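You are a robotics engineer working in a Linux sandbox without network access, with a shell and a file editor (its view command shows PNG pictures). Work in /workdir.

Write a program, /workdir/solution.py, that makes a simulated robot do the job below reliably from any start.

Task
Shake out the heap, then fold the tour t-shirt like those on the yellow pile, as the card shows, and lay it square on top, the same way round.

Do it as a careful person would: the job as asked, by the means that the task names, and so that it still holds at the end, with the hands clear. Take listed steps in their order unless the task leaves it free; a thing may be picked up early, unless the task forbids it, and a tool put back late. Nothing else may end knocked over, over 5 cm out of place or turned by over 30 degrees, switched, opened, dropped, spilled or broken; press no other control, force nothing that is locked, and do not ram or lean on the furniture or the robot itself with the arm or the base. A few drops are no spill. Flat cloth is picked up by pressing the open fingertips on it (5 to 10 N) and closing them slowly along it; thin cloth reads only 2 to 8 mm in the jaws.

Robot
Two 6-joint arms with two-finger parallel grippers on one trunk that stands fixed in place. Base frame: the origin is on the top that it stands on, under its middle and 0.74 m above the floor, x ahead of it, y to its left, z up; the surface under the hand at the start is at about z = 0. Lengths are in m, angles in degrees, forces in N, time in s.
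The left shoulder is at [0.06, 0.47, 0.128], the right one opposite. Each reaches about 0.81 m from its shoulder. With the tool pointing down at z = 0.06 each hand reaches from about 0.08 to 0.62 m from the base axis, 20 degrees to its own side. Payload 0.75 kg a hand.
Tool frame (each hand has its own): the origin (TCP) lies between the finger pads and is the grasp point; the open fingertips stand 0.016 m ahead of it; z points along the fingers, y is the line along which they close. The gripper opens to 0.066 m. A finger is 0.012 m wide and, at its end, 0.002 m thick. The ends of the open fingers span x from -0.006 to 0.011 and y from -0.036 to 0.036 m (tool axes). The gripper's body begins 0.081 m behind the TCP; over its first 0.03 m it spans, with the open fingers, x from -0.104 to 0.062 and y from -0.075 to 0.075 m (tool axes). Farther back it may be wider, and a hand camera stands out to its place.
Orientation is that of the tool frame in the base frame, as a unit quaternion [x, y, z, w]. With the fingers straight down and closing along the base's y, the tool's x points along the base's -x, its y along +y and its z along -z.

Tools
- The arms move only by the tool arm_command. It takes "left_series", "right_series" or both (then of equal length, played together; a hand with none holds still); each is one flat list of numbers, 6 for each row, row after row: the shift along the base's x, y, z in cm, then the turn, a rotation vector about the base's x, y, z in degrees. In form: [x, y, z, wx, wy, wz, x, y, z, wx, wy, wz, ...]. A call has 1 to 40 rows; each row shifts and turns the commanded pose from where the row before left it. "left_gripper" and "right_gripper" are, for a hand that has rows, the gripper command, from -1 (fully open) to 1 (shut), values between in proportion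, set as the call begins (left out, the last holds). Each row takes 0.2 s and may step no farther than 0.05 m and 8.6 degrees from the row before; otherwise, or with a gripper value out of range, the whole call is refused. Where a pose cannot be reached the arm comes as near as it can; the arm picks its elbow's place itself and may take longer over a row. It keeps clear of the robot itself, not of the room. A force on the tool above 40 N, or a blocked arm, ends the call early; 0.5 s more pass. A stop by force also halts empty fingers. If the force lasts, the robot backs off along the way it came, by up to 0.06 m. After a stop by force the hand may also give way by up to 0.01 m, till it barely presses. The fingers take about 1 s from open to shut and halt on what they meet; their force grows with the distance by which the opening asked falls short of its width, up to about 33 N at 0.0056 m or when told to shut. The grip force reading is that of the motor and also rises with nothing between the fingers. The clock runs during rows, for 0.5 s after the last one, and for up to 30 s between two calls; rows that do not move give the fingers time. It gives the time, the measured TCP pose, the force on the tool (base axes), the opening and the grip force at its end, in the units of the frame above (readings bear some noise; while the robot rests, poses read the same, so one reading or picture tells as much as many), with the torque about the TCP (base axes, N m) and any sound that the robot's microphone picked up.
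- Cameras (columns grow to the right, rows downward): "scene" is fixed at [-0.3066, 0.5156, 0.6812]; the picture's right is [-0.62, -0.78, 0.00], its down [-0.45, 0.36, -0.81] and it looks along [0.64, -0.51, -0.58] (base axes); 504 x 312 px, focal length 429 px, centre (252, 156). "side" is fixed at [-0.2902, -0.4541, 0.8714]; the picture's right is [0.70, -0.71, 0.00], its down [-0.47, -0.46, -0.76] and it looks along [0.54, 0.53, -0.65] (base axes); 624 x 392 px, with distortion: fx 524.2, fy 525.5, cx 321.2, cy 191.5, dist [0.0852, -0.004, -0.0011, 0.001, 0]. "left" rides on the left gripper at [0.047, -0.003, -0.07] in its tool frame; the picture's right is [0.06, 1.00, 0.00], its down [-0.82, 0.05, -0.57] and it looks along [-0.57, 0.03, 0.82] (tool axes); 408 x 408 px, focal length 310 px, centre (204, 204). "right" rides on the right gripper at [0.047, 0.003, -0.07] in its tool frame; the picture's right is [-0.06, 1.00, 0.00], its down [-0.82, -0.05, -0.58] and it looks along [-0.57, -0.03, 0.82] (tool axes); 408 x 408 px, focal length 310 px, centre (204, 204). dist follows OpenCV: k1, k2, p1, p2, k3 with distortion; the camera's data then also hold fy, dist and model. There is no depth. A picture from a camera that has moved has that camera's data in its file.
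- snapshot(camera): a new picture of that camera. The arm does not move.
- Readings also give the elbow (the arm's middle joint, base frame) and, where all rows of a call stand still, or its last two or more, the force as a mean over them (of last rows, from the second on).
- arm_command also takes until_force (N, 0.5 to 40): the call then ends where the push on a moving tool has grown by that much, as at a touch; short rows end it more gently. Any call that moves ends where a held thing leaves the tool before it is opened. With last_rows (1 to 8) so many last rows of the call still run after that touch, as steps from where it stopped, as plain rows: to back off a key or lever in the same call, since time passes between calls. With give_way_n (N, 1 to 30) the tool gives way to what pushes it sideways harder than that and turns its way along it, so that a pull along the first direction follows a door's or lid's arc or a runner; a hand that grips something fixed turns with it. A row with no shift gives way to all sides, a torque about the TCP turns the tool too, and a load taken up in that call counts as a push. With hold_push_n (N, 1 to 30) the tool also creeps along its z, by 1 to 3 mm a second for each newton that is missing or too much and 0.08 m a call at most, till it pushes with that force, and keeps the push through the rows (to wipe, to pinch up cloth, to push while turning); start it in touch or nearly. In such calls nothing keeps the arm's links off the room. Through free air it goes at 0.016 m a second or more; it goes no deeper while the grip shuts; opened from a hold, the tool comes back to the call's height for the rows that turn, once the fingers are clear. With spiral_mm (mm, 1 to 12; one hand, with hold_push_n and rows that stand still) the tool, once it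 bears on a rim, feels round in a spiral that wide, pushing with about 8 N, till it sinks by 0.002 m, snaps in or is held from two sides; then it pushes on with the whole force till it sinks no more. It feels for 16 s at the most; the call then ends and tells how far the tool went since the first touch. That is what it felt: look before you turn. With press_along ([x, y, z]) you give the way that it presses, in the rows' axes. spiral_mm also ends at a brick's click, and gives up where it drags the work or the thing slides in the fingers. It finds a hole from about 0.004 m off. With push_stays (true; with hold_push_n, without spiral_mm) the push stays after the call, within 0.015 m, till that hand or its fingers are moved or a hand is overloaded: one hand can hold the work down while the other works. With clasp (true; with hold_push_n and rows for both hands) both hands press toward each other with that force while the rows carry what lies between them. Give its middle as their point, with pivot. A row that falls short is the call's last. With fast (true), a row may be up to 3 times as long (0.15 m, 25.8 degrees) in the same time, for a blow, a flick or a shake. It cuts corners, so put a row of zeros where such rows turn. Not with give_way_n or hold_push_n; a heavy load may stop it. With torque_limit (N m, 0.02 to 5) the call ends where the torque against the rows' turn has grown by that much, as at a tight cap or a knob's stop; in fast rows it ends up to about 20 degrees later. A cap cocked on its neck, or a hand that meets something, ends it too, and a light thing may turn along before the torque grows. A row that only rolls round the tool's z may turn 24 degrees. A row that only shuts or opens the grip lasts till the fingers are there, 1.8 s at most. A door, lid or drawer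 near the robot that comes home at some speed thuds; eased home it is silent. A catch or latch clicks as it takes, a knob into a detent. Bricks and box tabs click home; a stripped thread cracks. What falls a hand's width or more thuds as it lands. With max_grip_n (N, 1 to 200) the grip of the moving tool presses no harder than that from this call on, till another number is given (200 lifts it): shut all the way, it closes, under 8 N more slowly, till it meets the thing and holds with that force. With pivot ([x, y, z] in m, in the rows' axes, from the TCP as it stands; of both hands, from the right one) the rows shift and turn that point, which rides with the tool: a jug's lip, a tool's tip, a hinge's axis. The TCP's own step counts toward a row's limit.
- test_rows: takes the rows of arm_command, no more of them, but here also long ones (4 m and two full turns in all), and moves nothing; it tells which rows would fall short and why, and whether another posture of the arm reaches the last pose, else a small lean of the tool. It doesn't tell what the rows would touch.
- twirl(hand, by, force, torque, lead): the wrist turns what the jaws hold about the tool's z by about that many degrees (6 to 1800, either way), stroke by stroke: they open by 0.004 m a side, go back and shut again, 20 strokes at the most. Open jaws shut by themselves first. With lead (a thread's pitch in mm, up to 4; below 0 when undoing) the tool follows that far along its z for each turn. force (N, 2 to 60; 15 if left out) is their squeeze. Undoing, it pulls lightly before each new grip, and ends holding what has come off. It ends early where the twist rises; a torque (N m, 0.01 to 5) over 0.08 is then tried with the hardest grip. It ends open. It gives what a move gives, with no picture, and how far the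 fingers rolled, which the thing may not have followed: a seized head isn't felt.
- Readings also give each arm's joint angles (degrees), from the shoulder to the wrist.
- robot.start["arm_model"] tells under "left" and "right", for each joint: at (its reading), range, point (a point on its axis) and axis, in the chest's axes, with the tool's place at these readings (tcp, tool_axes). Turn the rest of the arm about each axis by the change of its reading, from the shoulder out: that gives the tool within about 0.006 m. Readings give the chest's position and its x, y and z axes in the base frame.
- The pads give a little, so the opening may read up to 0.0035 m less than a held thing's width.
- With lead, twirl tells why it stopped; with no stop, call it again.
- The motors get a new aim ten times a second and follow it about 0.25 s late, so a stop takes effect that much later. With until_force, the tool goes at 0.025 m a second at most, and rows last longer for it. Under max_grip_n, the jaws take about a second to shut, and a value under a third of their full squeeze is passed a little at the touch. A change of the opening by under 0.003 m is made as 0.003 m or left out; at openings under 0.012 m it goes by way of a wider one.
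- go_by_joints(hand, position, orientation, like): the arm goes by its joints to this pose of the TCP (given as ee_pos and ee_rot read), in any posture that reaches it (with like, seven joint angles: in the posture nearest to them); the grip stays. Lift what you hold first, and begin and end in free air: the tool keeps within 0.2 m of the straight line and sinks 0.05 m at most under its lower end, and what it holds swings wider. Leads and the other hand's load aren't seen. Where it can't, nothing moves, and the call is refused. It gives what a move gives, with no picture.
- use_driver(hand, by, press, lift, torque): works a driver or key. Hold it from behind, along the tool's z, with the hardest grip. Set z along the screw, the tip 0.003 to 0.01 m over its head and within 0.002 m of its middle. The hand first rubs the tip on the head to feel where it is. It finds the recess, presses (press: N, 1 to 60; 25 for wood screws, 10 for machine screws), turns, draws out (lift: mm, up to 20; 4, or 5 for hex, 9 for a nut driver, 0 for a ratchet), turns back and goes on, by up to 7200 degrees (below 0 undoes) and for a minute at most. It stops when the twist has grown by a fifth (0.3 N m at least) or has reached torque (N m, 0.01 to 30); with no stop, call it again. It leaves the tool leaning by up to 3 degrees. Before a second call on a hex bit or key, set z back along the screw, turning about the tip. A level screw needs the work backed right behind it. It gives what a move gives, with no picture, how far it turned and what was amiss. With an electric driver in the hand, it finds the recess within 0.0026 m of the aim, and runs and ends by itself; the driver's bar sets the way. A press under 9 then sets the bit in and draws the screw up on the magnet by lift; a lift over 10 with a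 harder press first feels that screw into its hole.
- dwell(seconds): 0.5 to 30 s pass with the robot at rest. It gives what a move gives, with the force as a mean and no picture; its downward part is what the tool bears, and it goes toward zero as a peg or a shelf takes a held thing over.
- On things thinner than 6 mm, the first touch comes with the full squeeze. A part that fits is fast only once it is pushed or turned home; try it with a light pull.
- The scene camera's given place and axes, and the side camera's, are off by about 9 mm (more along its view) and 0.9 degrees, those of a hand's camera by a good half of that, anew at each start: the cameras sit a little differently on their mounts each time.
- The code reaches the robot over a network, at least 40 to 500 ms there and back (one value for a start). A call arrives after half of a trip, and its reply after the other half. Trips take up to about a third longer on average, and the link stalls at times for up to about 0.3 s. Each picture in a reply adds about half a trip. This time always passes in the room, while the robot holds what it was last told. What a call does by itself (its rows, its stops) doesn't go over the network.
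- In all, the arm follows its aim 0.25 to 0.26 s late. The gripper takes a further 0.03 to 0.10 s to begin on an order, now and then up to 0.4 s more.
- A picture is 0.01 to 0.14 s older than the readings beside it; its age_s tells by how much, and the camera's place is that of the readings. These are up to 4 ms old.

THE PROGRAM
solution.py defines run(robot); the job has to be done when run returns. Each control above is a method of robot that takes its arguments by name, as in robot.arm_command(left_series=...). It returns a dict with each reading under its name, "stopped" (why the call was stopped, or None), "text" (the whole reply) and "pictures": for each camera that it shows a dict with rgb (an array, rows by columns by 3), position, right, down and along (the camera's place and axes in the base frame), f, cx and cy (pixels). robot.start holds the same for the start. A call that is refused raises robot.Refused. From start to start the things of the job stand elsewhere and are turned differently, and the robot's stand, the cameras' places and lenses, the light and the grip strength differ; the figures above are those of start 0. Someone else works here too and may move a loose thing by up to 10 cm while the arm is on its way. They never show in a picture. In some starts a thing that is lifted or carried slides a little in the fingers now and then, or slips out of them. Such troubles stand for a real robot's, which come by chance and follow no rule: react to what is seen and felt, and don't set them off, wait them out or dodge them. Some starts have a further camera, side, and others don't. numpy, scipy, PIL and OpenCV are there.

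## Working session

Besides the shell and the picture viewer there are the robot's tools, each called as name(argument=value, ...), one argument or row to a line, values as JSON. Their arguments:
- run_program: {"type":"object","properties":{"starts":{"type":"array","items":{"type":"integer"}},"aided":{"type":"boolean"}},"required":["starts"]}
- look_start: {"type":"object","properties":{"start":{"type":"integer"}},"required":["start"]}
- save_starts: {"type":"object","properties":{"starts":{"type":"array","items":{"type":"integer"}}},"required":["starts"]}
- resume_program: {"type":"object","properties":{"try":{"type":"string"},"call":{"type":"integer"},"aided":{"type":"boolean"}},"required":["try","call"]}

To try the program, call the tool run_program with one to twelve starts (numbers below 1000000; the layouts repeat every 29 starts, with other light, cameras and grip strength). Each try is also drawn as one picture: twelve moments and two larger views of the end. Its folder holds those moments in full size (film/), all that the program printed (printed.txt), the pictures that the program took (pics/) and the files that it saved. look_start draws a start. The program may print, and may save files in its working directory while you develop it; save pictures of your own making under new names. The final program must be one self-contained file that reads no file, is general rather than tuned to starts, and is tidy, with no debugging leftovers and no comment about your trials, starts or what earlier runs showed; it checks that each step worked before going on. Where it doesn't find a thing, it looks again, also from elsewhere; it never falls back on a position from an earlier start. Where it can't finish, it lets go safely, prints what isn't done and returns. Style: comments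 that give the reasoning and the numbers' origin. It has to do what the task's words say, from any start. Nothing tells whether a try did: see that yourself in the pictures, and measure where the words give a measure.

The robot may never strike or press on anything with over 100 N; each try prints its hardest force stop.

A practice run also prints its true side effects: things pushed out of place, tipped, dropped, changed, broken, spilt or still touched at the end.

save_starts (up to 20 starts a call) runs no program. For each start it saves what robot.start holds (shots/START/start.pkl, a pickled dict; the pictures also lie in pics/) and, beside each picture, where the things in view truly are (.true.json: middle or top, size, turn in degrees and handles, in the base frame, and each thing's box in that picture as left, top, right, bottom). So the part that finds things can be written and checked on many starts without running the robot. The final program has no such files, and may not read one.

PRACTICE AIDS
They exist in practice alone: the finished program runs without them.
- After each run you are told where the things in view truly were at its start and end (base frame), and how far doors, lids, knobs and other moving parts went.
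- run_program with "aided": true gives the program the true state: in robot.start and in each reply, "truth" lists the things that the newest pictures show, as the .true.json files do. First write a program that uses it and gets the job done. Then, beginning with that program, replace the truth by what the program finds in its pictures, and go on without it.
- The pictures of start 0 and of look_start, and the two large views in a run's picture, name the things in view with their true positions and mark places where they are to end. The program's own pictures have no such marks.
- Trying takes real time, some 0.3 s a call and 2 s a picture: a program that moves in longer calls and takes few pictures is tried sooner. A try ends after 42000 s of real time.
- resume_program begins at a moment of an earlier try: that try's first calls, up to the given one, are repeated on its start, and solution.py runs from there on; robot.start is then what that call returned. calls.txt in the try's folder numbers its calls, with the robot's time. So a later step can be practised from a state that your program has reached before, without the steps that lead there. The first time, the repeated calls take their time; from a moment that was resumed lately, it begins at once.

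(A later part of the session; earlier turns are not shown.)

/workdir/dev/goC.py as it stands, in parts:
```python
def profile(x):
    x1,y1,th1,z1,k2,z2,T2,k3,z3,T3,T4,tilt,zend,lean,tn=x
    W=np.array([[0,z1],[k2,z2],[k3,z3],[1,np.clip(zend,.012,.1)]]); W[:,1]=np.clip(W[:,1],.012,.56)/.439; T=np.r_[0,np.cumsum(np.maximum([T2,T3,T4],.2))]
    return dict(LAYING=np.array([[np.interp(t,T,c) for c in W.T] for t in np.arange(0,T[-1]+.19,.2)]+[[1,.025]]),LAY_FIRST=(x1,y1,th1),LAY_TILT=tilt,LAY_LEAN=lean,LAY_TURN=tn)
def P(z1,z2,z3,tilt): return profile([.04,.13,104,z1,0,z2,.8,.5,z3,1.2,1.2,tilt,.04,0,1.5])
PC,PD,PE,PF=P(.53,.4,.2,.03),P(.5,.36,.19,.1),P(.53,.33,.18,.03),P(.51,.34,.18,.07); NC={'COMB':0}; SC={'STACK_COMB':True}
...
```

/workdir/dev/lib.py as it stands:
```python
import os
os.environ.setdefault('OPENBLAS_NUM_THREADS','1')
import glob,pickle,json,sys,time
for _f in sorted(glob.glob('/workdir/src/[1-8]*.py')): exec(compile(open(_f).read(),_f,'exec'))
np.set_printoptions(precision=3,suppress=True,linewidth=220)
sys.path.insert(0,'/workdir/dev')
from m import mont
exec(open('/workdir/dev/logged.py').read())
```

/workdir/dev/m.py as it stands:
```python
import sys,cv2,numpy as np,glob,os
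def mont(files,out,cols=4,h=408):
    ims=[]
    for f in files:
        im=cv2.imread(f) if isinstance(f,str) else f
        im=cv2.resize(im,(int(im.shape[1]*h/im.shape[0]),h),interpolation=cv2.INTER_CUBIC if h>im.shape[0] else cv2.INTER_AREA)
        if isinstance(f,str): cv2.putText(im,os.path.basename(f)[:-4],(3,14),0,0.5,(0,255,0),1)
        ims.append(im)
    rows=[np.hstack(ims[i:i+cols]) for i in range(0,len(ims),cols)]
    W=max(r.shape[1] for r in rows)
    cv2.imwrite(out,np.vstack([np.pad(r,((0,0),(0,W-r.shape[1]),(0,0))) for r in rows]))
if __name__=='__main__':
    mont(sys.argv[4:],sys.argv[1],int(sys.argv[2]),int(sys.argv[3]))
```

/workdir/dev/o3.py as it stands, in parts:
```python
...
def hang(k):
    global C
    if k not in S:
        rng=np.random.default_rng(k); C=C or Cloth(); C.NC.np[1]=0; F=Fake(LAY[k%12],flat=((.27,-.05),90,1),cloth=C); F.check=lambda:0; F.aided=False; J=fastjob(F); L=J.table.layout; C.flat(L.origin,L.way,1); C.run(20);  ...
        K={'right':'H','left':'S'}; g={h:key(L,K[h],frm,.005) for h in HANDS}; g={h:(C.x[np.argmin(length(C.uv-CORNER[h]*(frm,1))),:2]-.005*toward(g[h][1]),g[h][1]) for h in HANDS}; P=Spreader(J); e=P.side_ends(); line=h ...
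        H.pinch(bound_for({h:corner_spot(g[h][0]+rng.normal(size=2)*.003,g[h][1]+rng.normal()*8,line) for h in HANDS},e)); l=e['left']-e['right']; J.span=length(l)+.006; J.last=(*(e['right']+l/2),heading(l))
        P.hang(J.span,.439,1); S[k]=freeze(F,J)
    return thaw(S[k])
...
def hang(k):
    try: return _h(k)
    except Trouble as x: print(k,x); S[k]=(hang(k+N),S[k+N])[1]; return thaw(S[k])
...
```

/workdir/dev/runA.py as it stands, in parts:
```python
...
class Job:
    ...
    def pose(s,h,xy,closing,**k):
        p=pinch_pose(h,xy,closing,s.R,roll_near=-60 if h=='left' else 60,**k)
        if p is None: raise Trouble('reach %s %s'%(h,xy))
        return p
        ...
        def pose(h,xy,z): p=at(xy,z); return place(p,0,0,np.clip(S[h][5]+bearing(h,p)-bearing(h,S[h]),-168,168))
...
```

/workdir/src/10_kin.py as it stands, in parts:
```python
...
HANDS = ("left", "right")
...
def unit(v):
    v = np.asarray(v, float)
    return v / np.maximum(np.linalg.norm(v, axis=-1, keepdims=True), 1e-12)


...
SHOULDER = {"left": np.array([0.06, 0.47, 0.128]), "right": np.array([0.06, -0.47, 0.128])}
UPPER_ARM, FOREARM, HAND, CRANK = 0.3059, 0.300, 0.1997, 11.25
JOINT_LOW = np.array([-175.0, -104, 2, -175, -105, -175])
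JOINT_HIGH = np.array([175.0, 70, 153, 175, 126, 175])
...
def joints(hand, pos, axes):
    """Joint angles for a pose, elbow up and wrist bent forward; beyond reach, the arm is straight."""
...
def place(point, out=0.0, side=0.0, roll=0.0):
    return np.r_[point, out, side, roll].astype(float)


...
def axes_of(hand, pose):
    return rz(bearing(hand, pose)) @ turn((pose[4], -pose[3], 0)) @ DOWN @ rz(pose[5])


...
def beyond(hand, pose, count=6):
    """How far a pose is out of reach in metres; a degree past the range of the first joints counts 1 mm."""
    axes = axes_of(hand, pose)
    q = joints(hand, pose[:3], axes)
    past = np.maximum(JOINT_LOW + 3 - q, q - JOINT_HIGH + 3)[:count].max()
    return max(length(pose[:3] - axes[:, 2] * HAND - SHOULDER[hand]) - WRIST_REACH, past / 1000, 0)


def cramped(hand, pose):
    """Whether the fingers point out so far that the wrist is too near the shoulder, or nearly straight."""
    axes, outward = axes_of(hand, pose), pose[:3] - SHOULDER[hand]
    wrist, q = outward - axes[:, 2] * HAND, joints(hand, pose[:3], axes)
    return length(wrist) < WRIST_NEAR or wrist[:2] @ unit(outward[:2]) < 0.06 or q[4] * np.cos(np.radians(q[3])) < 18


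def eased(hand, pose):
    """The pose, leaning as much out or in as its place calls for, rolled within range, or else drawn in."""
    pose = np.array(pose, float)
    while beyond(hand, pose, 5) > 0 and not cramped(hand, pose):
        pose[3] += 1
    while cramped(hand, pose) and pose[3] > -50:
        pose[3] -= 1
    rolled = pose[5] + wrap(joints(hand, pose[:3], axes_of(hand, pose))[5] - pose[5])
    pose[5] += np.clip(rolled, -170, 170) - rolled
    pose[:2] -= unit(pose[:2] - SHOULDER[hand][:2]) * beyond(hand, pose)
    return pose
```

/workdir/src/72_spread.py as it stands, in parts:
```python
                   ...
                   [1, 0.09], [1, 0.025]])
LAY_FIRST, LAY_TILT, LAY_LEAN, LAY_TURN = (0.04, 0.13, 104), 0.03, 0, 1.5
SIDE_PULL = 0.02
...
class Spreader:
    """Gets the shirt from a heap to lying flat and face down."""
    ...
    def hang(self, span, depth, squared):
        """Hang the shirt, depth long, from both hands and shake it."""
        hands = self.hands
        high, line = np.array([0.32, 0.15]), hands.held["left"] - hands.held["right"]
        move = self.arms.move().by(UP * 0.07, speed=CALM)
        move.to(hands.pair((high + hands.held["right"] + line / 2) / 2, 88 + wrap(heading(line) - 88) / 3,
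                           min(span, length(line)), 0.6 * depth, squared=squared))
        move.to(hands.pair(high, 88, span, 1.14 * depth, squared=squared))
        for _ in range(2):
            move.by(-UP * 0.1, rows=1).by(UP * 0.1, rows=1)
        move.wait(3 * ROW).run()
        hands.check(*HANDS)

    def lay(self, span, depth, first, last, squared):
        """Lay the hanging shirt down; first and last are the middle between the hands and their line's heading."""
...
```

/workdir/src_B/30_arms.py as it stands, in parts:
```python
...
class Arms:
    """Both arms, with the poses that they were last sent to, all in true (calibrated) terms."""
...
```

```bash
cd /workdir/dev; cat tryB.py f1.py o3.py; cat fake.py | head -150; cat rl.py logged.py
```

```text
# tryB.py gofile "[starts]" : the dev runner on the stand-in
from ex import *
import lib
def one(n):
    exec(open(sys.argv[1]).read(),vars(lib)); F=Fake(n%29,n//29); params(F,np.random.default_rng(n)); R=Logged(F,'/tmp/f%d.pkl'%n); vars(lib).update(lib.LANES.get(n,{}))
    try: lib.job(R)
    except Exception: R.note('error',text=traceback.format_exc())
    print(n,F.warn,flush=True)
with mp.Pool(2,maxtasksperchild=1) as p: p.map(one,eval(sys.argv[2]),1)
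from ex import *
import lib
def one(a):
    n,V=a if isinstance(a,tuple) else (a,{}); old={k:getattr(lib,k) for k in V}; vars(lib).update(V)
    F=Fake(n%29,n//29,aided=False,flat=((.27,-.05),90,1)); J=fastjob(F); L=J.table.layout; F.c.flat(L.origin,L.way,-1); F.c.run(20); params(F,np.random.default_rng(n)); D=Folder(J); ims=[]; t0=time.time(); log=[]
    def rec(t): ims.append(cv2.resize(quick(F.c,centre=(*F.c.x[:,:2].mean(0),0),sc=420,size=240),(240,240))); cv2.putText(ims[-1],'%d %s'%(n,t),(2,12),0,.42,(255,255,255),1)
    pin=J.hands.pinch
    def pin2(sp,z=0):
        pin(sp,z); log.append('/'.join('%.0f,%.0f'%(J.hands.skew(h,sp[h].outward-90),length(J.arms.pose[h][3:5])) for h in sp))
    J.hands.pinch=pin2; sm=D.side_misses
    def sm2(*a): m=sm(*a); rec(' '.join('%.0f'%x for x in m*1e3)); return m
    D.side_misses=sm2
    try:
        lie,patch=D.fold_sides(Spread(J.look()))
        g=D.fold_hem(lie,patch); patch=J.look(); lie,size=D.bundle_in(patch,g); x=lie.local(F.c.x[:,:2]); rec('len %.0f off %.0f hem %.0f'%(size*1e3,g.local(lie.origin)[1]*1e3,1e3*x[F.c.uv[:,1]<.001,1].mean())); log.append('y%.2f'%g.origin[1])
        D.stack(lie,size); F.idle(.5); x=J.table.pile.lie.local(F.c.x[:,:2])*1e3; rec('u %.0f %.0f v %.0f %.0f z %.0f'%(x[:,0].min(),x[:,0].max(),x[:,1].min(),x[:,1].max(),F.c.x[:,2].max()*1e3)); log.append((on_pile(J)*1e3).round().astype(int).tolist())
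    except Exception as x: log.append([l.strip() for l in traceback.format_exc().split('\n')[-4:]] if not isinstance(x,Trouble) else x); rec('err')
    print(n,'t%.0f'%F.t,{k:v[0] for k,v in F.warn.items()},*log,flush=True); vars(lib).update(old); return (ims+[ims[0]*0]*4)[:4]
if __name__=='__main__': pool(one,eval(sys.argv[1]),12,160)
from ex import *
import lib
exec(open('goC.py').read().split('LANES=')[0])
S={}; C=None; LAY=[0,1,2,3,8,11,21,28,4,5,6,18]; N=36
def hang(k):
    global C
    if k not in S:
        rng=np.random.default_rng(k); C=C or Cloth(); C.NC.np[1]=0; F=Fake(LAY[k%12],flat=((.27,-.05),90,1),cloth=C); F.check=lambda:0; F.aided=False; J=fastjob(F); L=J.table.layout; C.flat(L.origin,L.way,1); C.run(20); params(F,rng); H=J.hands; frm=(-1)**(k//2)
        K={'right':'H','left':'S'}; g={h:key(L,K[h],frm,.005) for h in HANDS}; g={h:(C.x[np.argmin(length(C.uv-CORNER[h]*(frm,1))),:2]-.005*toward(g[h][1]),g[h][1]) for h in HANDS}; P=Spreader(J); e=P.side_ends(); line=heading(g['left'][0]-g['right'][0])
        H.pinch(bound_for({h:corner_spot(g[h][0]+rng.normal(size=2)*.003,g[h][1]+rng.normal()*8,line) for h in HANDS},e)); l=e['left']-e['right']; J.span=length(l)+.006; J.last=(*(e['right']+l/2),heading(l))
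        P.hang(J.span,.439,1); S[k]=freeze(F,J)
    return thaw(S[k])
_h=hang
def hang(k):
    try: return _h(k)
    except Trouble as x: print(k,x); S[k]=(hang(k+N),S[k+N])[1]; return thaw(S[k])
def cost(F,J):
    c=F.c; fr,mx,up,L=flatness(c); x=c.x.astype(float); u=c.uv*[up,1]; d=length(L.place(u)-x[:,:2]); held=np.minimum(length(u-HEM),length(u-SLEEVE))<.05
    w=np.where(held,0,np.where(abs(u[:,0])>.19,.4,np.where(u[:,1]>.4,2,1))); n=normals(x,c.T)[:,2]*up; under=((n<0)&(x[c.T,2].mean(1)<.006)&~held[c.T[:,0]]).mean()
    cost.hem=J.table.layout.local(x[np.argmin(length(u-HEM*(-1,1))),:2])-HEM*(-1,1)
    return np.sqrt(np.average(np.minimum(d,.06),weights=w)/.06)+.25*np.minimum(length(J.table.layout.place(u)-x[:,:2]),.1).mean()/.1+np.sqrt(under)
def fn(a):
    F,J=hang(a[1]%N); x=list(a[0]); V=profile(x[:6]+[.8]+x[6:8]+[1.2,1.2]+x[8:10]+[0]+x[10:]); vars(lib).update(V); r=np.array(x[:2])-.178*toward(x[2])
    Spreader(J).lay(J.span,.439,lib.LAY_FIRST,J.last,1); fn.FJ=F,J; return cost(F,J)+max(.09-length(r),0)*3+max(.05-r[0],0)*3
PC=[.04,.13,104,.53,0,.40,.5,.2,.03,.04,1.5]
SIG=[.015,.02,5,.02,.05,.03,.08,.03,.03,.012,.5]
if __name__=='__main__':
  if sys.argv[1]=='es': es(fn,eval(sys.argv[2]),SIG,int(sys.argv[3]),18,4,'')
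  else:
    XS=eval(sys.argv[1])
    def one(k):
        o=[]
        for x in XS:
            c=fn((x,k)); F,J=fn.FJ; J.hands.let_go(); o+=[(shot(F,'%d %.2f'%(k,c)),c,*cost.hem)]
        return o
    with mp.Pool(2) as p: r=p.map(one,range(24))
    print(np.array([[e[1:] for e in o] for o in r]).mean(0))
    mont([r[k][i][0] for i in range(len(XS)) for k in range(12)],'/workdir/view/a.jpg',12,150)
"""Fake robot round the stand-in cloth."""
from lib import *
from cloth import Cloth,raster,normals,PAT
from scipy.spatial.transform import Slerp
class Refused(Exception): pass
def box(c,R,h):
    v=np.array([[i,j,k] for i in(-1,1) for j in(-1,1) for k in(-1,1)])*h@R.T+c
    return v,np.array([[0,1,3],[0,3,2],[4,6,7],[4,7,5],[0,4,5],[0,5,1],[2,3,7],[2,7,6],[0,2,6],[0,6,4],[1,5,7],[1,7,3]])
def rod(a,b,r):
    z=unit(b-a); x=unit(np.cross(z,[.3,.1,1.01])); return box((a+b)/2,np.c_[x,np.cross(z,x),z],[r,r,length(b-a)/2])
def things(n):
    d={}
    for f in sorted(glob.glob(f'/workdir/shots/{n}/pics/*.true.json')):
        for t in json.load(open(f))['things']:
            k=t['name']
            if k not in d or (k.startswith('folded') and t['centre'][2]>d[k]['centre'][2]): d[k]=t
    r=np.random.default_rng(n)
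    if 'folding card' not in d: d['folding card']=dict(name='folding card',centre=[r.uniform(.59,.64),r.uniform(-.13,.06),.133] if n!=22 else [-.4,0,.133],yaw=r.uniform(-100,-80))
    return d
def segdist(a,b,c,d):
    t=np.linspace(0,1,7)[:,None]; p=a+(b-a)*t; r=p-c; e=d-c; return length(r-np.clip(r@e/(e@e+1e-12),0,1)[:,None]*e).min()
class Fake:
    Refused=Refused
    def __init__(s,n,seed=0,aided=True,side=True,film=False,flat=None,miss=0,**kw):
        s.rng=rng=np.random.default_rng(seed*100+n); s.st=st=pickle.load(open(f'/workdir/shots/{n}/start.pkl','rb')); s.th=things(n); s.aided=aided; s.miss=miss
        s.c=c=kw.get("cloth") or Cloth(**kw); s.t=0; s.lat=.15; s.warn={}; s.grabs=[]; s.film=[] if film else None; s.tf=0
        p=s.th['folded tour t-shirt']; s.pile=np.array(p['centre'][:2]),p['yaw']; k=s.th['folding card']; s.card=np.array(k['centre'][:2]),k['yaw']
        c.BOX.np[:7]=[*s.pile[0],*toward(p['yaw'])[:2],.10-.012,.115-.012,.04-.012]
        s.cmd={h:(np.array(st[h+'_ee_pos']),Rotation.from_quat(st[h+'_ee_rot']).as_matrix()) for h in HANDS}
        s.q={h:joints(h,*s.cmd[h]) for h in HANDS}; s.hist={h:[s.q[h]]*8 for h in HANDS}; s.w={h:.066 for h in HANDS}; s.wt=dict(s.w); s.pin={h:None for h in HANDS}; s.f={h:0 for h in HANDS}
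        s.now={h:links(h,s.q[h]) for h in HANDS}
        g=cv2.resize(rng.normal(size=(60,700)).astype(np.float32),(1400,1400),interpolation=cv2.INTER_CUBIC); s.woodtex=1+.035*g.T
        s.cast={k:np.exp(rng.normal(size=3)*.03)*rng.uniform(.8,1.15) for k in('left','right','scene','side')}
        s.cams=[k for k in st['pictures'] if side or k!='side']
        if flat is not None: c.flat(*flat); c.run(30)
        else:
            hc=np.array(s.th['tour t-shirt']['centre'][:2]); c.flat((0,0),rng.uniform(0,360),rng.choice([-1,1])); i=rng.integers(len(c.T)); c.x[:,:2]+=hc-c.x[c.T[i],:2].mean(0); bx=c.BOX.np[0]; c.BOX.np[0]=9
            tri,w,_=c.cast(np.r_[hc,1],np.r_[hc,-1]); now=(c.x[c.T[tri]]*w[...,None]).sum(1)
            for d,T in(((0,0,.55),1),((0,0,0),1.),((0,0,-.43),.8)):
                m=int(T*250); c.pins(tri,w,now,now+d,m); c.run(m); now=now+d
            c.NC.np[1]=0; c.run(150); c.x[:,:2]+=hc-c.x[:,:2].mean(0); c.BOX.np[0]=bx
        s.start=s.reply(); s.start['pictures']={k:s.picture(k) for k in s.cams}
    def truth(s):
        c=s.c; x=c.x.astype(float); m=np.zeros((400,400),np.uint8)
        for t in np.round((x[c.T][...,:2]-x[:,:2].mean(0))*500+200).astype(np.int32): cv2.fillConvexPoly(m,t,1)
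        return [dict(name='tour t-shirt',centre=x.mean(0).tolist(),top_z=x[:,2].max(),own_corners=x[c.corners].tolist(),neck=x[c.neckv].mean(0).tolist(),lies_open=m.sum()*4e-6/(c.area/c.layers))]+[s.th[k] for k in('folded tour t-shirt','folding card')]
    def reply(s):
        r={'time_s':round(s.t,1),'stopped':None,'text':'','pictures':{},'left_joint angles':[0]*7,'right_joint angles':[0]*7}
        for h in HANDS:
            _,_,p,R=s.now[h]; r[h+'_ee_pos']=p.tolist(); r[h+'_ee_rot']=Rotation.from_matrix(R).as_quat().tolist(); r[h+'_force']=[0,0,s.f[h]]
            r[h+'_width']=max(s.w[h],0 if s.pin[h] is None else .002); r[h+'_gripper_force']=25. if s.w[h]<.001 else 0.
        if s.aided: r['truth']=s.truth()
        return r
    def note(s,k,v):
        if v>s.warn.get(k,(0,))[0]: s.warn[k]=(round(float(v),3),round(s.t,1))
    def caps(s,h):
        e,w,p,R=s.now[h]; L=lambda *v:p+R@v
        return [(SHOULDER[h],e,.04),(e,w,.035),(w,L(0,0,-.11),.04),(L(0,-.055,-.1),L(0,.055,-.1),.022),(L(.045,0,-.075),L(-.085,0,-.1),.02),(L(0,0,-.07),L(0,0,-.01),.012)]
    def check(s):
        C={h:s.caps(h) for h in HANDS}; R=rz(s.card[1])
        for h in HANDS:
            for i,(a,b,r) in enumerate(C[h]):
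                if i: s.note(h+' post',r+.025-segdist(a,b,np.zeros(3),UP)); s.note(h+' table',r-min(a[2],b[2]))
                if i>2: s.note(h+' own base',r+.07-segdist(a,b,SHOULDER[h]*[1,1,0],SHOULDER[h]))
                p=(np.linspace(a,b,4)-at(s.card[0],0))@R; d=np.c_[abs(p[:,0])-.21,(abs(p[:,1])-.0965*(1-p[:,2]/.265))*.94,p[:,2]-.265]; s.note(h+' card',r-length(np.maximum(d,0)).min())
        for a,b,r in C['left'][1:]:
            for c,d,q in C['right'][1:]: s.note('arms',r+q-segdist(a,b,c,d))
    def grab(s,h):
        _,_,p,R=s.now[h]; w=s.w[h]; c=s.c; got=[]
        for x in(-.003,.007):
            for y in(-1,1): got.append(c.cast(p+R@[x,y*w/2,-.03],p+R@[x,y*w/2,TIP+.003])[:2])
            got.append(c.cast(p+R@[x,-w/2,.006],p+R@[x,w/2,.006])[:2])
        if sum(len(g[0]) for g in got)==0 or p[2]<.03:
            for x in(-.003,.007):
                for y in np.linspace(0,1,8)[::-1]:
                    g=[c.cast(p+R@[x,k*y*w/2,-.03],p+R@[x,k*y*w/2,TIP+.003])[:2] for k in(-1,1)]
                    if sum(len(a[0]) for a in g):
                        if y<1: got+=g
                        break
        tri=np.concatenate([g[0] for g in got])[:60]; W=np.vstack([g[1] for g in got])[:60]
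        if len(tri):
            u=(c.uv[c.T[tri]]*W[...,None]).sum(1); from scipy.cluster.hierarchy import fclusterdata
            g=fclusterdata(np.vstack([u,u[:1]]),.06,'distance')[:-1]; s.grabs.append('%s%s'%(h[0].upper(),''.join('(%d,%d)'%tuple(u[g==k].mean(0)*100) for k in set(g))))
        if len(tri) and s.rng.random()>=s.miss: s.pin[h]=[tri,W,((c.x[c.T[tri]]*W[...,None]).sum(1)-p)@R,w]
    def pinpos(s,h):
        tri,W,l,w0=s.pin[h]; _,_,p,R=s.now[h]; k=s.w[h]/w0; k2=.15+.85*k
        q=np.c_[l[:,0],l[:,1]*k2,TIP-.002+(l[:,2]-TIP+.002)*(.7+.3*k)]@R.T+p; q[:,2]=np.maximum(q[:,2],.002); return q
    def step(s,aim=None):
        c=s.c; old={h:s.pinpos(h) for h in HANDS if s.pin[h]}
        for h in HANDS:
            s.hist[h]=s.hist[h][1:]+[aim[h] if aim and h in aim else s.hist[h][-1]]; s.q[h]=s.q[h]+(s.hist[h][0]-s.q[h])*.18
            e,w,p,R=links(h,s.q[h]); s.w[h]+=np.clip(s.wt[h]-s.w[h],-.00132,.00132); low=(p+fingertips(R,s.w[h]))[:,2].min()
            s.f[h]=max(-low,0)*1700; s.note(h+' force',s.f[h]-20); s.now[h]=e,w,p+UP*max(-low,0),R
            if s.pin[h] and s.wt[h]>.004 and s.w[h]>.012: s.pin[h]=None; s.damp=12
        H=[h for h in HANDS if s.pin[h]]
        if H: c.pins(np.concatenate([s.pin[h][0] for h in H]),np.vstack([s.pin[h][1] for h in H]),np.vstack([old[h] for h in H]),np.vstack([s.pinpos(h) for h in H]),5)
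        else: c.NC.np[1]=0
        if len(H)==2:
            a,b=[(c.uv[c.T[s.pin[h][0]]]*s.pin[h][1][...,None]).sum(1) for h in H]; s.note('overstretch',length(s.now['left'][2]-s.now['right'][2])-length(a[:,None]-b).min()-.03)
        ob=[(np.zeros(3),UP,.025),(np.zeros(3),UP*.001,.05),(at(SHOULDER['left'],-.02),at(SHOULDER['left'],.03),.085)]+[k for h in HANDS for k in s.caps(h)[2:5]]
        R=rz(s.card[1]); ob+=[(at(s.card[0],z)-R[:,0]*.18,at(s.card[0],z)+R[:,0]*.18,r) for z,r in((.02,.085),(.12,.05),(.2,.025))]
        for i,(a,b,r) in enumerate(ob): c.OB.np[i]=[*a,*(b-a),r,1/((b-a)@(b-a))]
        c.NC.np[2]=len(ob)
        if getattr(s,'damp',0)>0:
            s.damp-=1; v=c.V.np; v*=np.minimum(1,.12/(length(v)+1e-9))[:,None]; c.PR.np[5]=0
            if not H:
                for _ in range(4): c.run(1); v*=np.minimum(1,.12/(length(v)+1e-9))[:,None]
                c.run(1); s.t+=.02; s.awake=25; return
        if H or abs(c.V.np).mean()>.0015 or s.t<.1 or getattr(s,'awake',0)>0: c.run(5); s.awake=25 if H else getattr(s,'awake',0)-1
        s.t+=.02
        if s.film is not None and s.t>s.tf and(H or s.awake>0): s.tf=s.t+s.fdt; s.film.append(s.overview())
    fdt=1.0
    def overview(s):
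        ims=[]
        for pos,look in(((.3,.1,1.25),(.3001,.1,0)),((-.8,.1,.55),(.3,.1,.25))):
            z=unit(np.subtract(look,pos)); x=np.array([0,-1.,0]); im=s.render(np.array(pos),np.c_[x,np.cross(z,x),z],300,120,85,240,170,None); ims.append(im[...,::-1].clip(0,255).astype(np.uint8))
        im=np.vstack(ims); cv2.putText(im,'%.1f'%s.t,(2,12),0,.45,(255,255,255),1); return im
    def idle(s,T):
        for _ in range(round(T/.02)): s.step()
    def arm_command(s,fast=False,**k):
        rows={h:np.reshape(k[h+'_series'],(-1,6)) for h in HANDS if h+'_series' in k}; n={len(r) for r in rows.values()}
        if len(n)!=1 or not 1<=max(n)<=40: raise Refused('rows')
        for h,r in rows.items():
            if length(r[:,:3]).max()>5*(3 if fast else 1) or length(r[:,3:]).max()>8.6*(3 if fast else 1): raise Refused('step')
            if h+'_gripper' in k:
                if abs(k[h+'_gripper'])>1: raise Refused('grip')
                s.wt[h]=(1-k[h+'_gripper'])*.033
                if s.wt[h]<.004 and s.w[h]>.01 and not s.pin[h]: s.grab(h)
        for i in range(max(n)):
            a={h:s.hist[h][-1] for h in rows}; b={}
            for h,r in rows.items():
                s.cmd[h]=s.cmd[h][0]+r[i,:3]/100,turn(r[i,3:])@s.cmd[h][1]; q=joints(h,*s.cmd[h]); b[h]=np.clip(q,JOINT_LOW,JOINT_HIGH)
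                s.note(h+' short',length(links(h,b[h])[2]-s.cmd[h][0])-.003); s.note(h+' limit',abs(b[h]-q).max()); s.note(h+' jump',abs(b[h]-a[h]).max()-45)
            for j in range(10): s.step({h:a[h]+(b[h]-a[h])*(j+1)/10 for h in rows})
            s.check()
        s.idle(.5); r=s.reply(); s.idle(s.lat); return r
    def snapshot(s,camera):
        r={'pictures':{camera:s.picture(camera)}}
        if s.aided: r['truth']=s.truth()
        s.idle(s.lat*1.5); return r
    def picture(s,k):
        d=dict(s.st['pictures'][k]); d.pop('dist',None); d.pop('fy',None)
        if k in HANDS:
            _,_,p,R=s.now[k]; d['position']=p+R@MOUNT[k][0]; d['right'],d['down'],d['along']=(R@MOUNT[k][1]).T
        u,_,vt=np.linalg.svd(np.column_stack([d['right'],d['down'],d['along']])); h,w=d['rgb'].shape[:2]
        im=s.render(np.array(d['position']),u@vt,d['f'],d['cx'],d['cy'],w,h,k)
        d['rgb']=(blur(im*s.cast[k],.7)+s.rng.normal(size=im.shape)*1.5).clip(0,255).astype(np.uint8); return d
    def render(s,pos,R,f,cx,cy,w,h,cam):
        c=s.c; parts=[(c.x.astype(float),c.T)]; Rp=rz(s.pile[1]); Rc=rz(s.card[1]); C=at(s.card[0],0)
        parts.append(box(at(s.pile[0],.02),Rp,[.099,.115,.02]))
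from lib import *
def L(n,r='007'): return read_log(f'/workdir/runs/{r}_start{n}/log.pkl' if r[0]=='0' else f'/tmp/{r}{n}.pkl')
def lanes(r): return sorted(int(f.split('start')[-1].split('/')[0]) for f in glob.glob(f'/workdir/runs/{r}_start*/log.pkl'))
if __name__=='__main__':
  for n in eval(sys.argv[2]) if len(sys.argv)>2 else lanes(sys.argv[1]):
    G=L(n,sys.argv[1]); o=['== %d wall %.0f min sim %.0f:'%(n,(G[-1][2]-G[0][2])/60,G[-1][1])]
    for k,t,w,a,r in G:
        if k!='note':
            if r.get('stopped'): o.append('STOP(%s)'%r['stopped'][:40])
            if 'out of reach' in r.get('text',''): o.append('REACH')
            continue
        if a[0]=='cal': o.append('cal(%d,%.2f)'%(r['fit'][0],r['fit'][1]*1e3))
        if a[0]=='pinch': o.append('%.0f:P[%s]'%(t,' '.join('%s%.1f'%(h[0],r['w'][h]*1e3) for h in r['w'])))
        if a[0]=='look' and r['truth']: o.append('L[%s %.2f]'%(a[1][:5] if a[1]!='spread' else '',r['truth'].get('lies_open',-1)))
        if a[0]=='spread': o.append('m%.2f%s'%(r['matched'],'^' if r['up'] else ''))
        if a[0]=='trouble': o.append('T(%s)'%r['text'][:40])
        if a[0]=='say': o.append(str(a[1]))
        if a[0]=='error': o.append('|'.join(r['text'].strip().split('\n')[-4:]))
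    print(*o)
import os,pickle,time
class Logged:
    """Wraps the robot: every call goes to log.pkl (a stream of pickles)."""
    def __init__(s,robot,path='log.pkl'):
        s.r=robot; s.start=robot.start; s.Refused=robot.Refused; s.f=open(path,'wb'); s.truth={}; s.t=0; s.until=1e18; s.put('start',{},robot.start)
    def put(s,kind,args,r):
        s.t=r.get('time_s',s.t); r=dict(r)
        for t in r.get('truth') or []:
            k=t['name']
            if not(k.startswith('folded') and t['centre'][2]<.02): s.truth[k]=t
        r['pictures']={k:{**p,'rgb':cv2.imencode('.jpg',np.ascontiguousarray(p['rgb']),[1,98,cv2.IMWRITE_JPEG_SAMPLING_FACTOR,cv2.IMWRITE_JPEG_SAMPLING_FACTOR_444])[1]} for k,p in (r.get('pictures') or {}).items()}
        pickle.dump((kind,s.t,time.time(),args,r),s.f); s.f.flush()
    def note(s,*a,**k):
        pickle.dump(('note',s.t,time.time(),a,k),s.f); s.f.flush()
    def __getattr__(s,name):
        fn=getattr(s.r,name)
        def call(**k):
            if time.time()>s.until: raise TimeoutError('wall')
            r=fn(**k); s.put(name,k,r); return r
        return call
def read_log(path):
    f=open(path,'rb'); o=[]
    while True:
        try: e=pickle.load(f)
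        except Exception: return o
        if e[0]!='note':
            for p in e[4]['pictures'].values(): p['rgb']=cv2.imdecode(p['rgb'],1)
        o.append(e)
```

```bash
cd /workdir/dev; cat > f3.py <<'E'
# joint trouble in the planned paths of the side lay
from o3 import *
play=Arms.play
def play2(s,paths,op):
    for h in HANDS:
        Q=np.array([joints(h,p[:3],axes_of(h,p)) for p in paths[h]]); d=abs(np.diff(Q,axis=0)).max(1)
        bad=(Q>JOINT_HIGH).any(1)|(Q<JOINT_LOW).any(1)|(np.r_[0,d]>45)|np.array([beyond(h,p)>.005 for p in paths[h]])
        if bad.any():
            print(h,len(d),*['\n  %d %s %s %s'%(j,'*' if bad[j] else ' ',paths[h][j].round(3),Q[j].round()) for j in range(len(Q)) if bad[max(j-1,0):j+2].any()])
    return play(s,paths,op)
Arms.play=play2
np.set_printoptions(suppress=True,linewidth=150)
for k in eval(sys.argv[1]):
    F,J=hang(k); vars(lib).update(PF); Spreader(J).lay(J.span,.439,lib.LAY_FIRST,J.last,1); print(k,F.warn)
E
time python3 f3.py "[0,1]" 2>&1 | head -60
```

```text
left 22 
  2   [ 0.195  0.337  0.531 32.4    0.    24.82 ] [-44. -20.  46.  -0. 122.  25.] 
  3 * [ 0.128  0.349  0.54  26.6    0.     5.021] [-61. -18.  35.  -0. 137.   5.] 
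  4 * [  0.07    0.369   0.549  20.8     0.    -14.778] [-85.  -8.  11.  -0. 156. -15.] 
  5 * [  0.021   0.367   0.558  23.      0.    -34.578] [-111.   -8.   11.   -0.  154.  -35.] 
  6   [ -0.      0.31    0.516  30.      0.    -34.578] [-111.  -25.   53.   -0.  122.  -35.]
0 {'overstretch': (0.006, 8.3), 'left short': (0.099, 8.4), 'left limit': (30.221, 8.4)}
left 22 
  2   [ 0.195  0.337  0.531 32.4    0.    24.82 ] [-44. -20.  46.  -0. 122.  25.] 
  3 * [ 0.128  0.349  0.54  26.6    0.     5.021] [-61. -18.  35.  -0. 137.   5.] 
  4 * [  0.07    0.369   0.549  20.8     0.    -14.778] [-85.  -8.  11.  -0. 156. -15.] 
  5 * [  0.021   0.367   0.558  23.      0.    -34.578] [-111.   -8.   11.   -0.  154.  -35.] 
  6   [ -0.      0.31    0.516  30.      0.    -34.578] [-111.  -25.   53.   -0.  122.  -35.]
1 {'overstretch': (0.013, 8.1), 'left short': (0.099, 8.2), 'left limit': (30.221, 8.2)}
real	0m7.505s
user	0m7.265s
sys	0m0.133s
```

```bash
cd /workdir/dev; cat > /tmp/a.py <<'E'
import sys; sys.path.insert(0,'/workdir/dev')
from lib import *
for r in (.14,.16,.17,.18,.2,.22,.25,.3,.4):
    best=None
    for z in np.arange(.3,.75,.005):
        for o in range(0,80):
            p=place((.06,.47-r,z),o)
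            if beyond('left',p)==0 and not cramped('left',p): best=(round(z,3),o); break
    print(r,best)
E
python3 /tmp/a.py; grep -n "def eased" -A16 ../src_B/10_kin.py; grep -n "def lean" -A16 ../src_B/*.py | head -40
```

```text
0.14 (np.float64(0.475), 22)
0.16 (np.float64(0.515), 30)
0.17 (np.float64(0.53), 33)
0.18 (np.float64(0.545), 36)
0.2 (np.float64(0.565), 43)
0.22 (np.float64(0.59), 53)
0.25 (np.float64(0.65), 72)
0.3 (np.float64(0.665), 79)
0.4 (np.float64(0.64), 79)
136:def eased(hand, pose):
137-    """The pose, leaning as much farther out as its place calls for, rolled within range, or else drawn in."""
138-    pose = np.array(pose, float)
139-    outward = pose[:3] - SHOULDER[hand]
140-    straight = np.degrees(np.arctan2(length(outward[:2]), -outward[2]))
141-    while beyond(hand, pose, 5) > 0 and pose[3] < straight - 15:    # short of the wrist's singularity
142-        pose[3] += 1
143-    rolled = pose[5] + wrap(joints(hand, pose[:3], axes_of(hand, pose))[5] - pose[5])
144-    pose[5] += np.clip(rolled, -170, 170) - rolled
145-    pose[:2] -= unit(outward[:2]) * beyond(hand, pose)
146-    return pose
```

```bash
cd /workdir; python3 - <<'E'
import re
p='src/10_kin.py'; s=open(p).read()
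s=s.replace('''    pose[:2] -= unit(pose[:2] - SHOULDER[hand][:2]) * beyond(hand, pose)
    return pose''','''    for _ in range(25):
        if beyond(hand, pose, 5) == 0:
            break
        pose[:3] -= 0.004 * unit(pose[:3] - axes_of(hand, pose)[:, 2] * HAND - SHOULDER[hand])
    return pose''')
s=s.replace('wrist[:2] @ unit(outward[:2]) < 0.06','wrist[:2] @ unit(outward[:2]) < 0.055')
open(p,'w').write(s)
p='src/72_spread.py'; s=open(p).read()
s=s.replace("high, line = np.array([0.32, 0.15]),","high, line = np.array([0.32, 0.11 if squared else 0.15]),")
s=s.replace("(0.04, 0.13, 104)","(0.04, 0.12, 104)")
open(p,'w').write(s)
p='dev/goC.py'; s=open(p).read()
s=s.replace("profile([.04,.13,104","profile([.04,.12,104")
open(p,'w').write(s)
E
cd dev; time python3 f3.py "[0,1,2,3]" 2>&1 | head -60
```

```text
0 {'overstretch': (0.004, 7.0)}
1 {'overstretch': (0.011, 6.8)}
2 {'overstretch': (0.008, 7.0)}
3 {'overstretch': (0.025, 7.3)}
real	0m15.390s
user	0m14.981s
sys	0m0.185s
```

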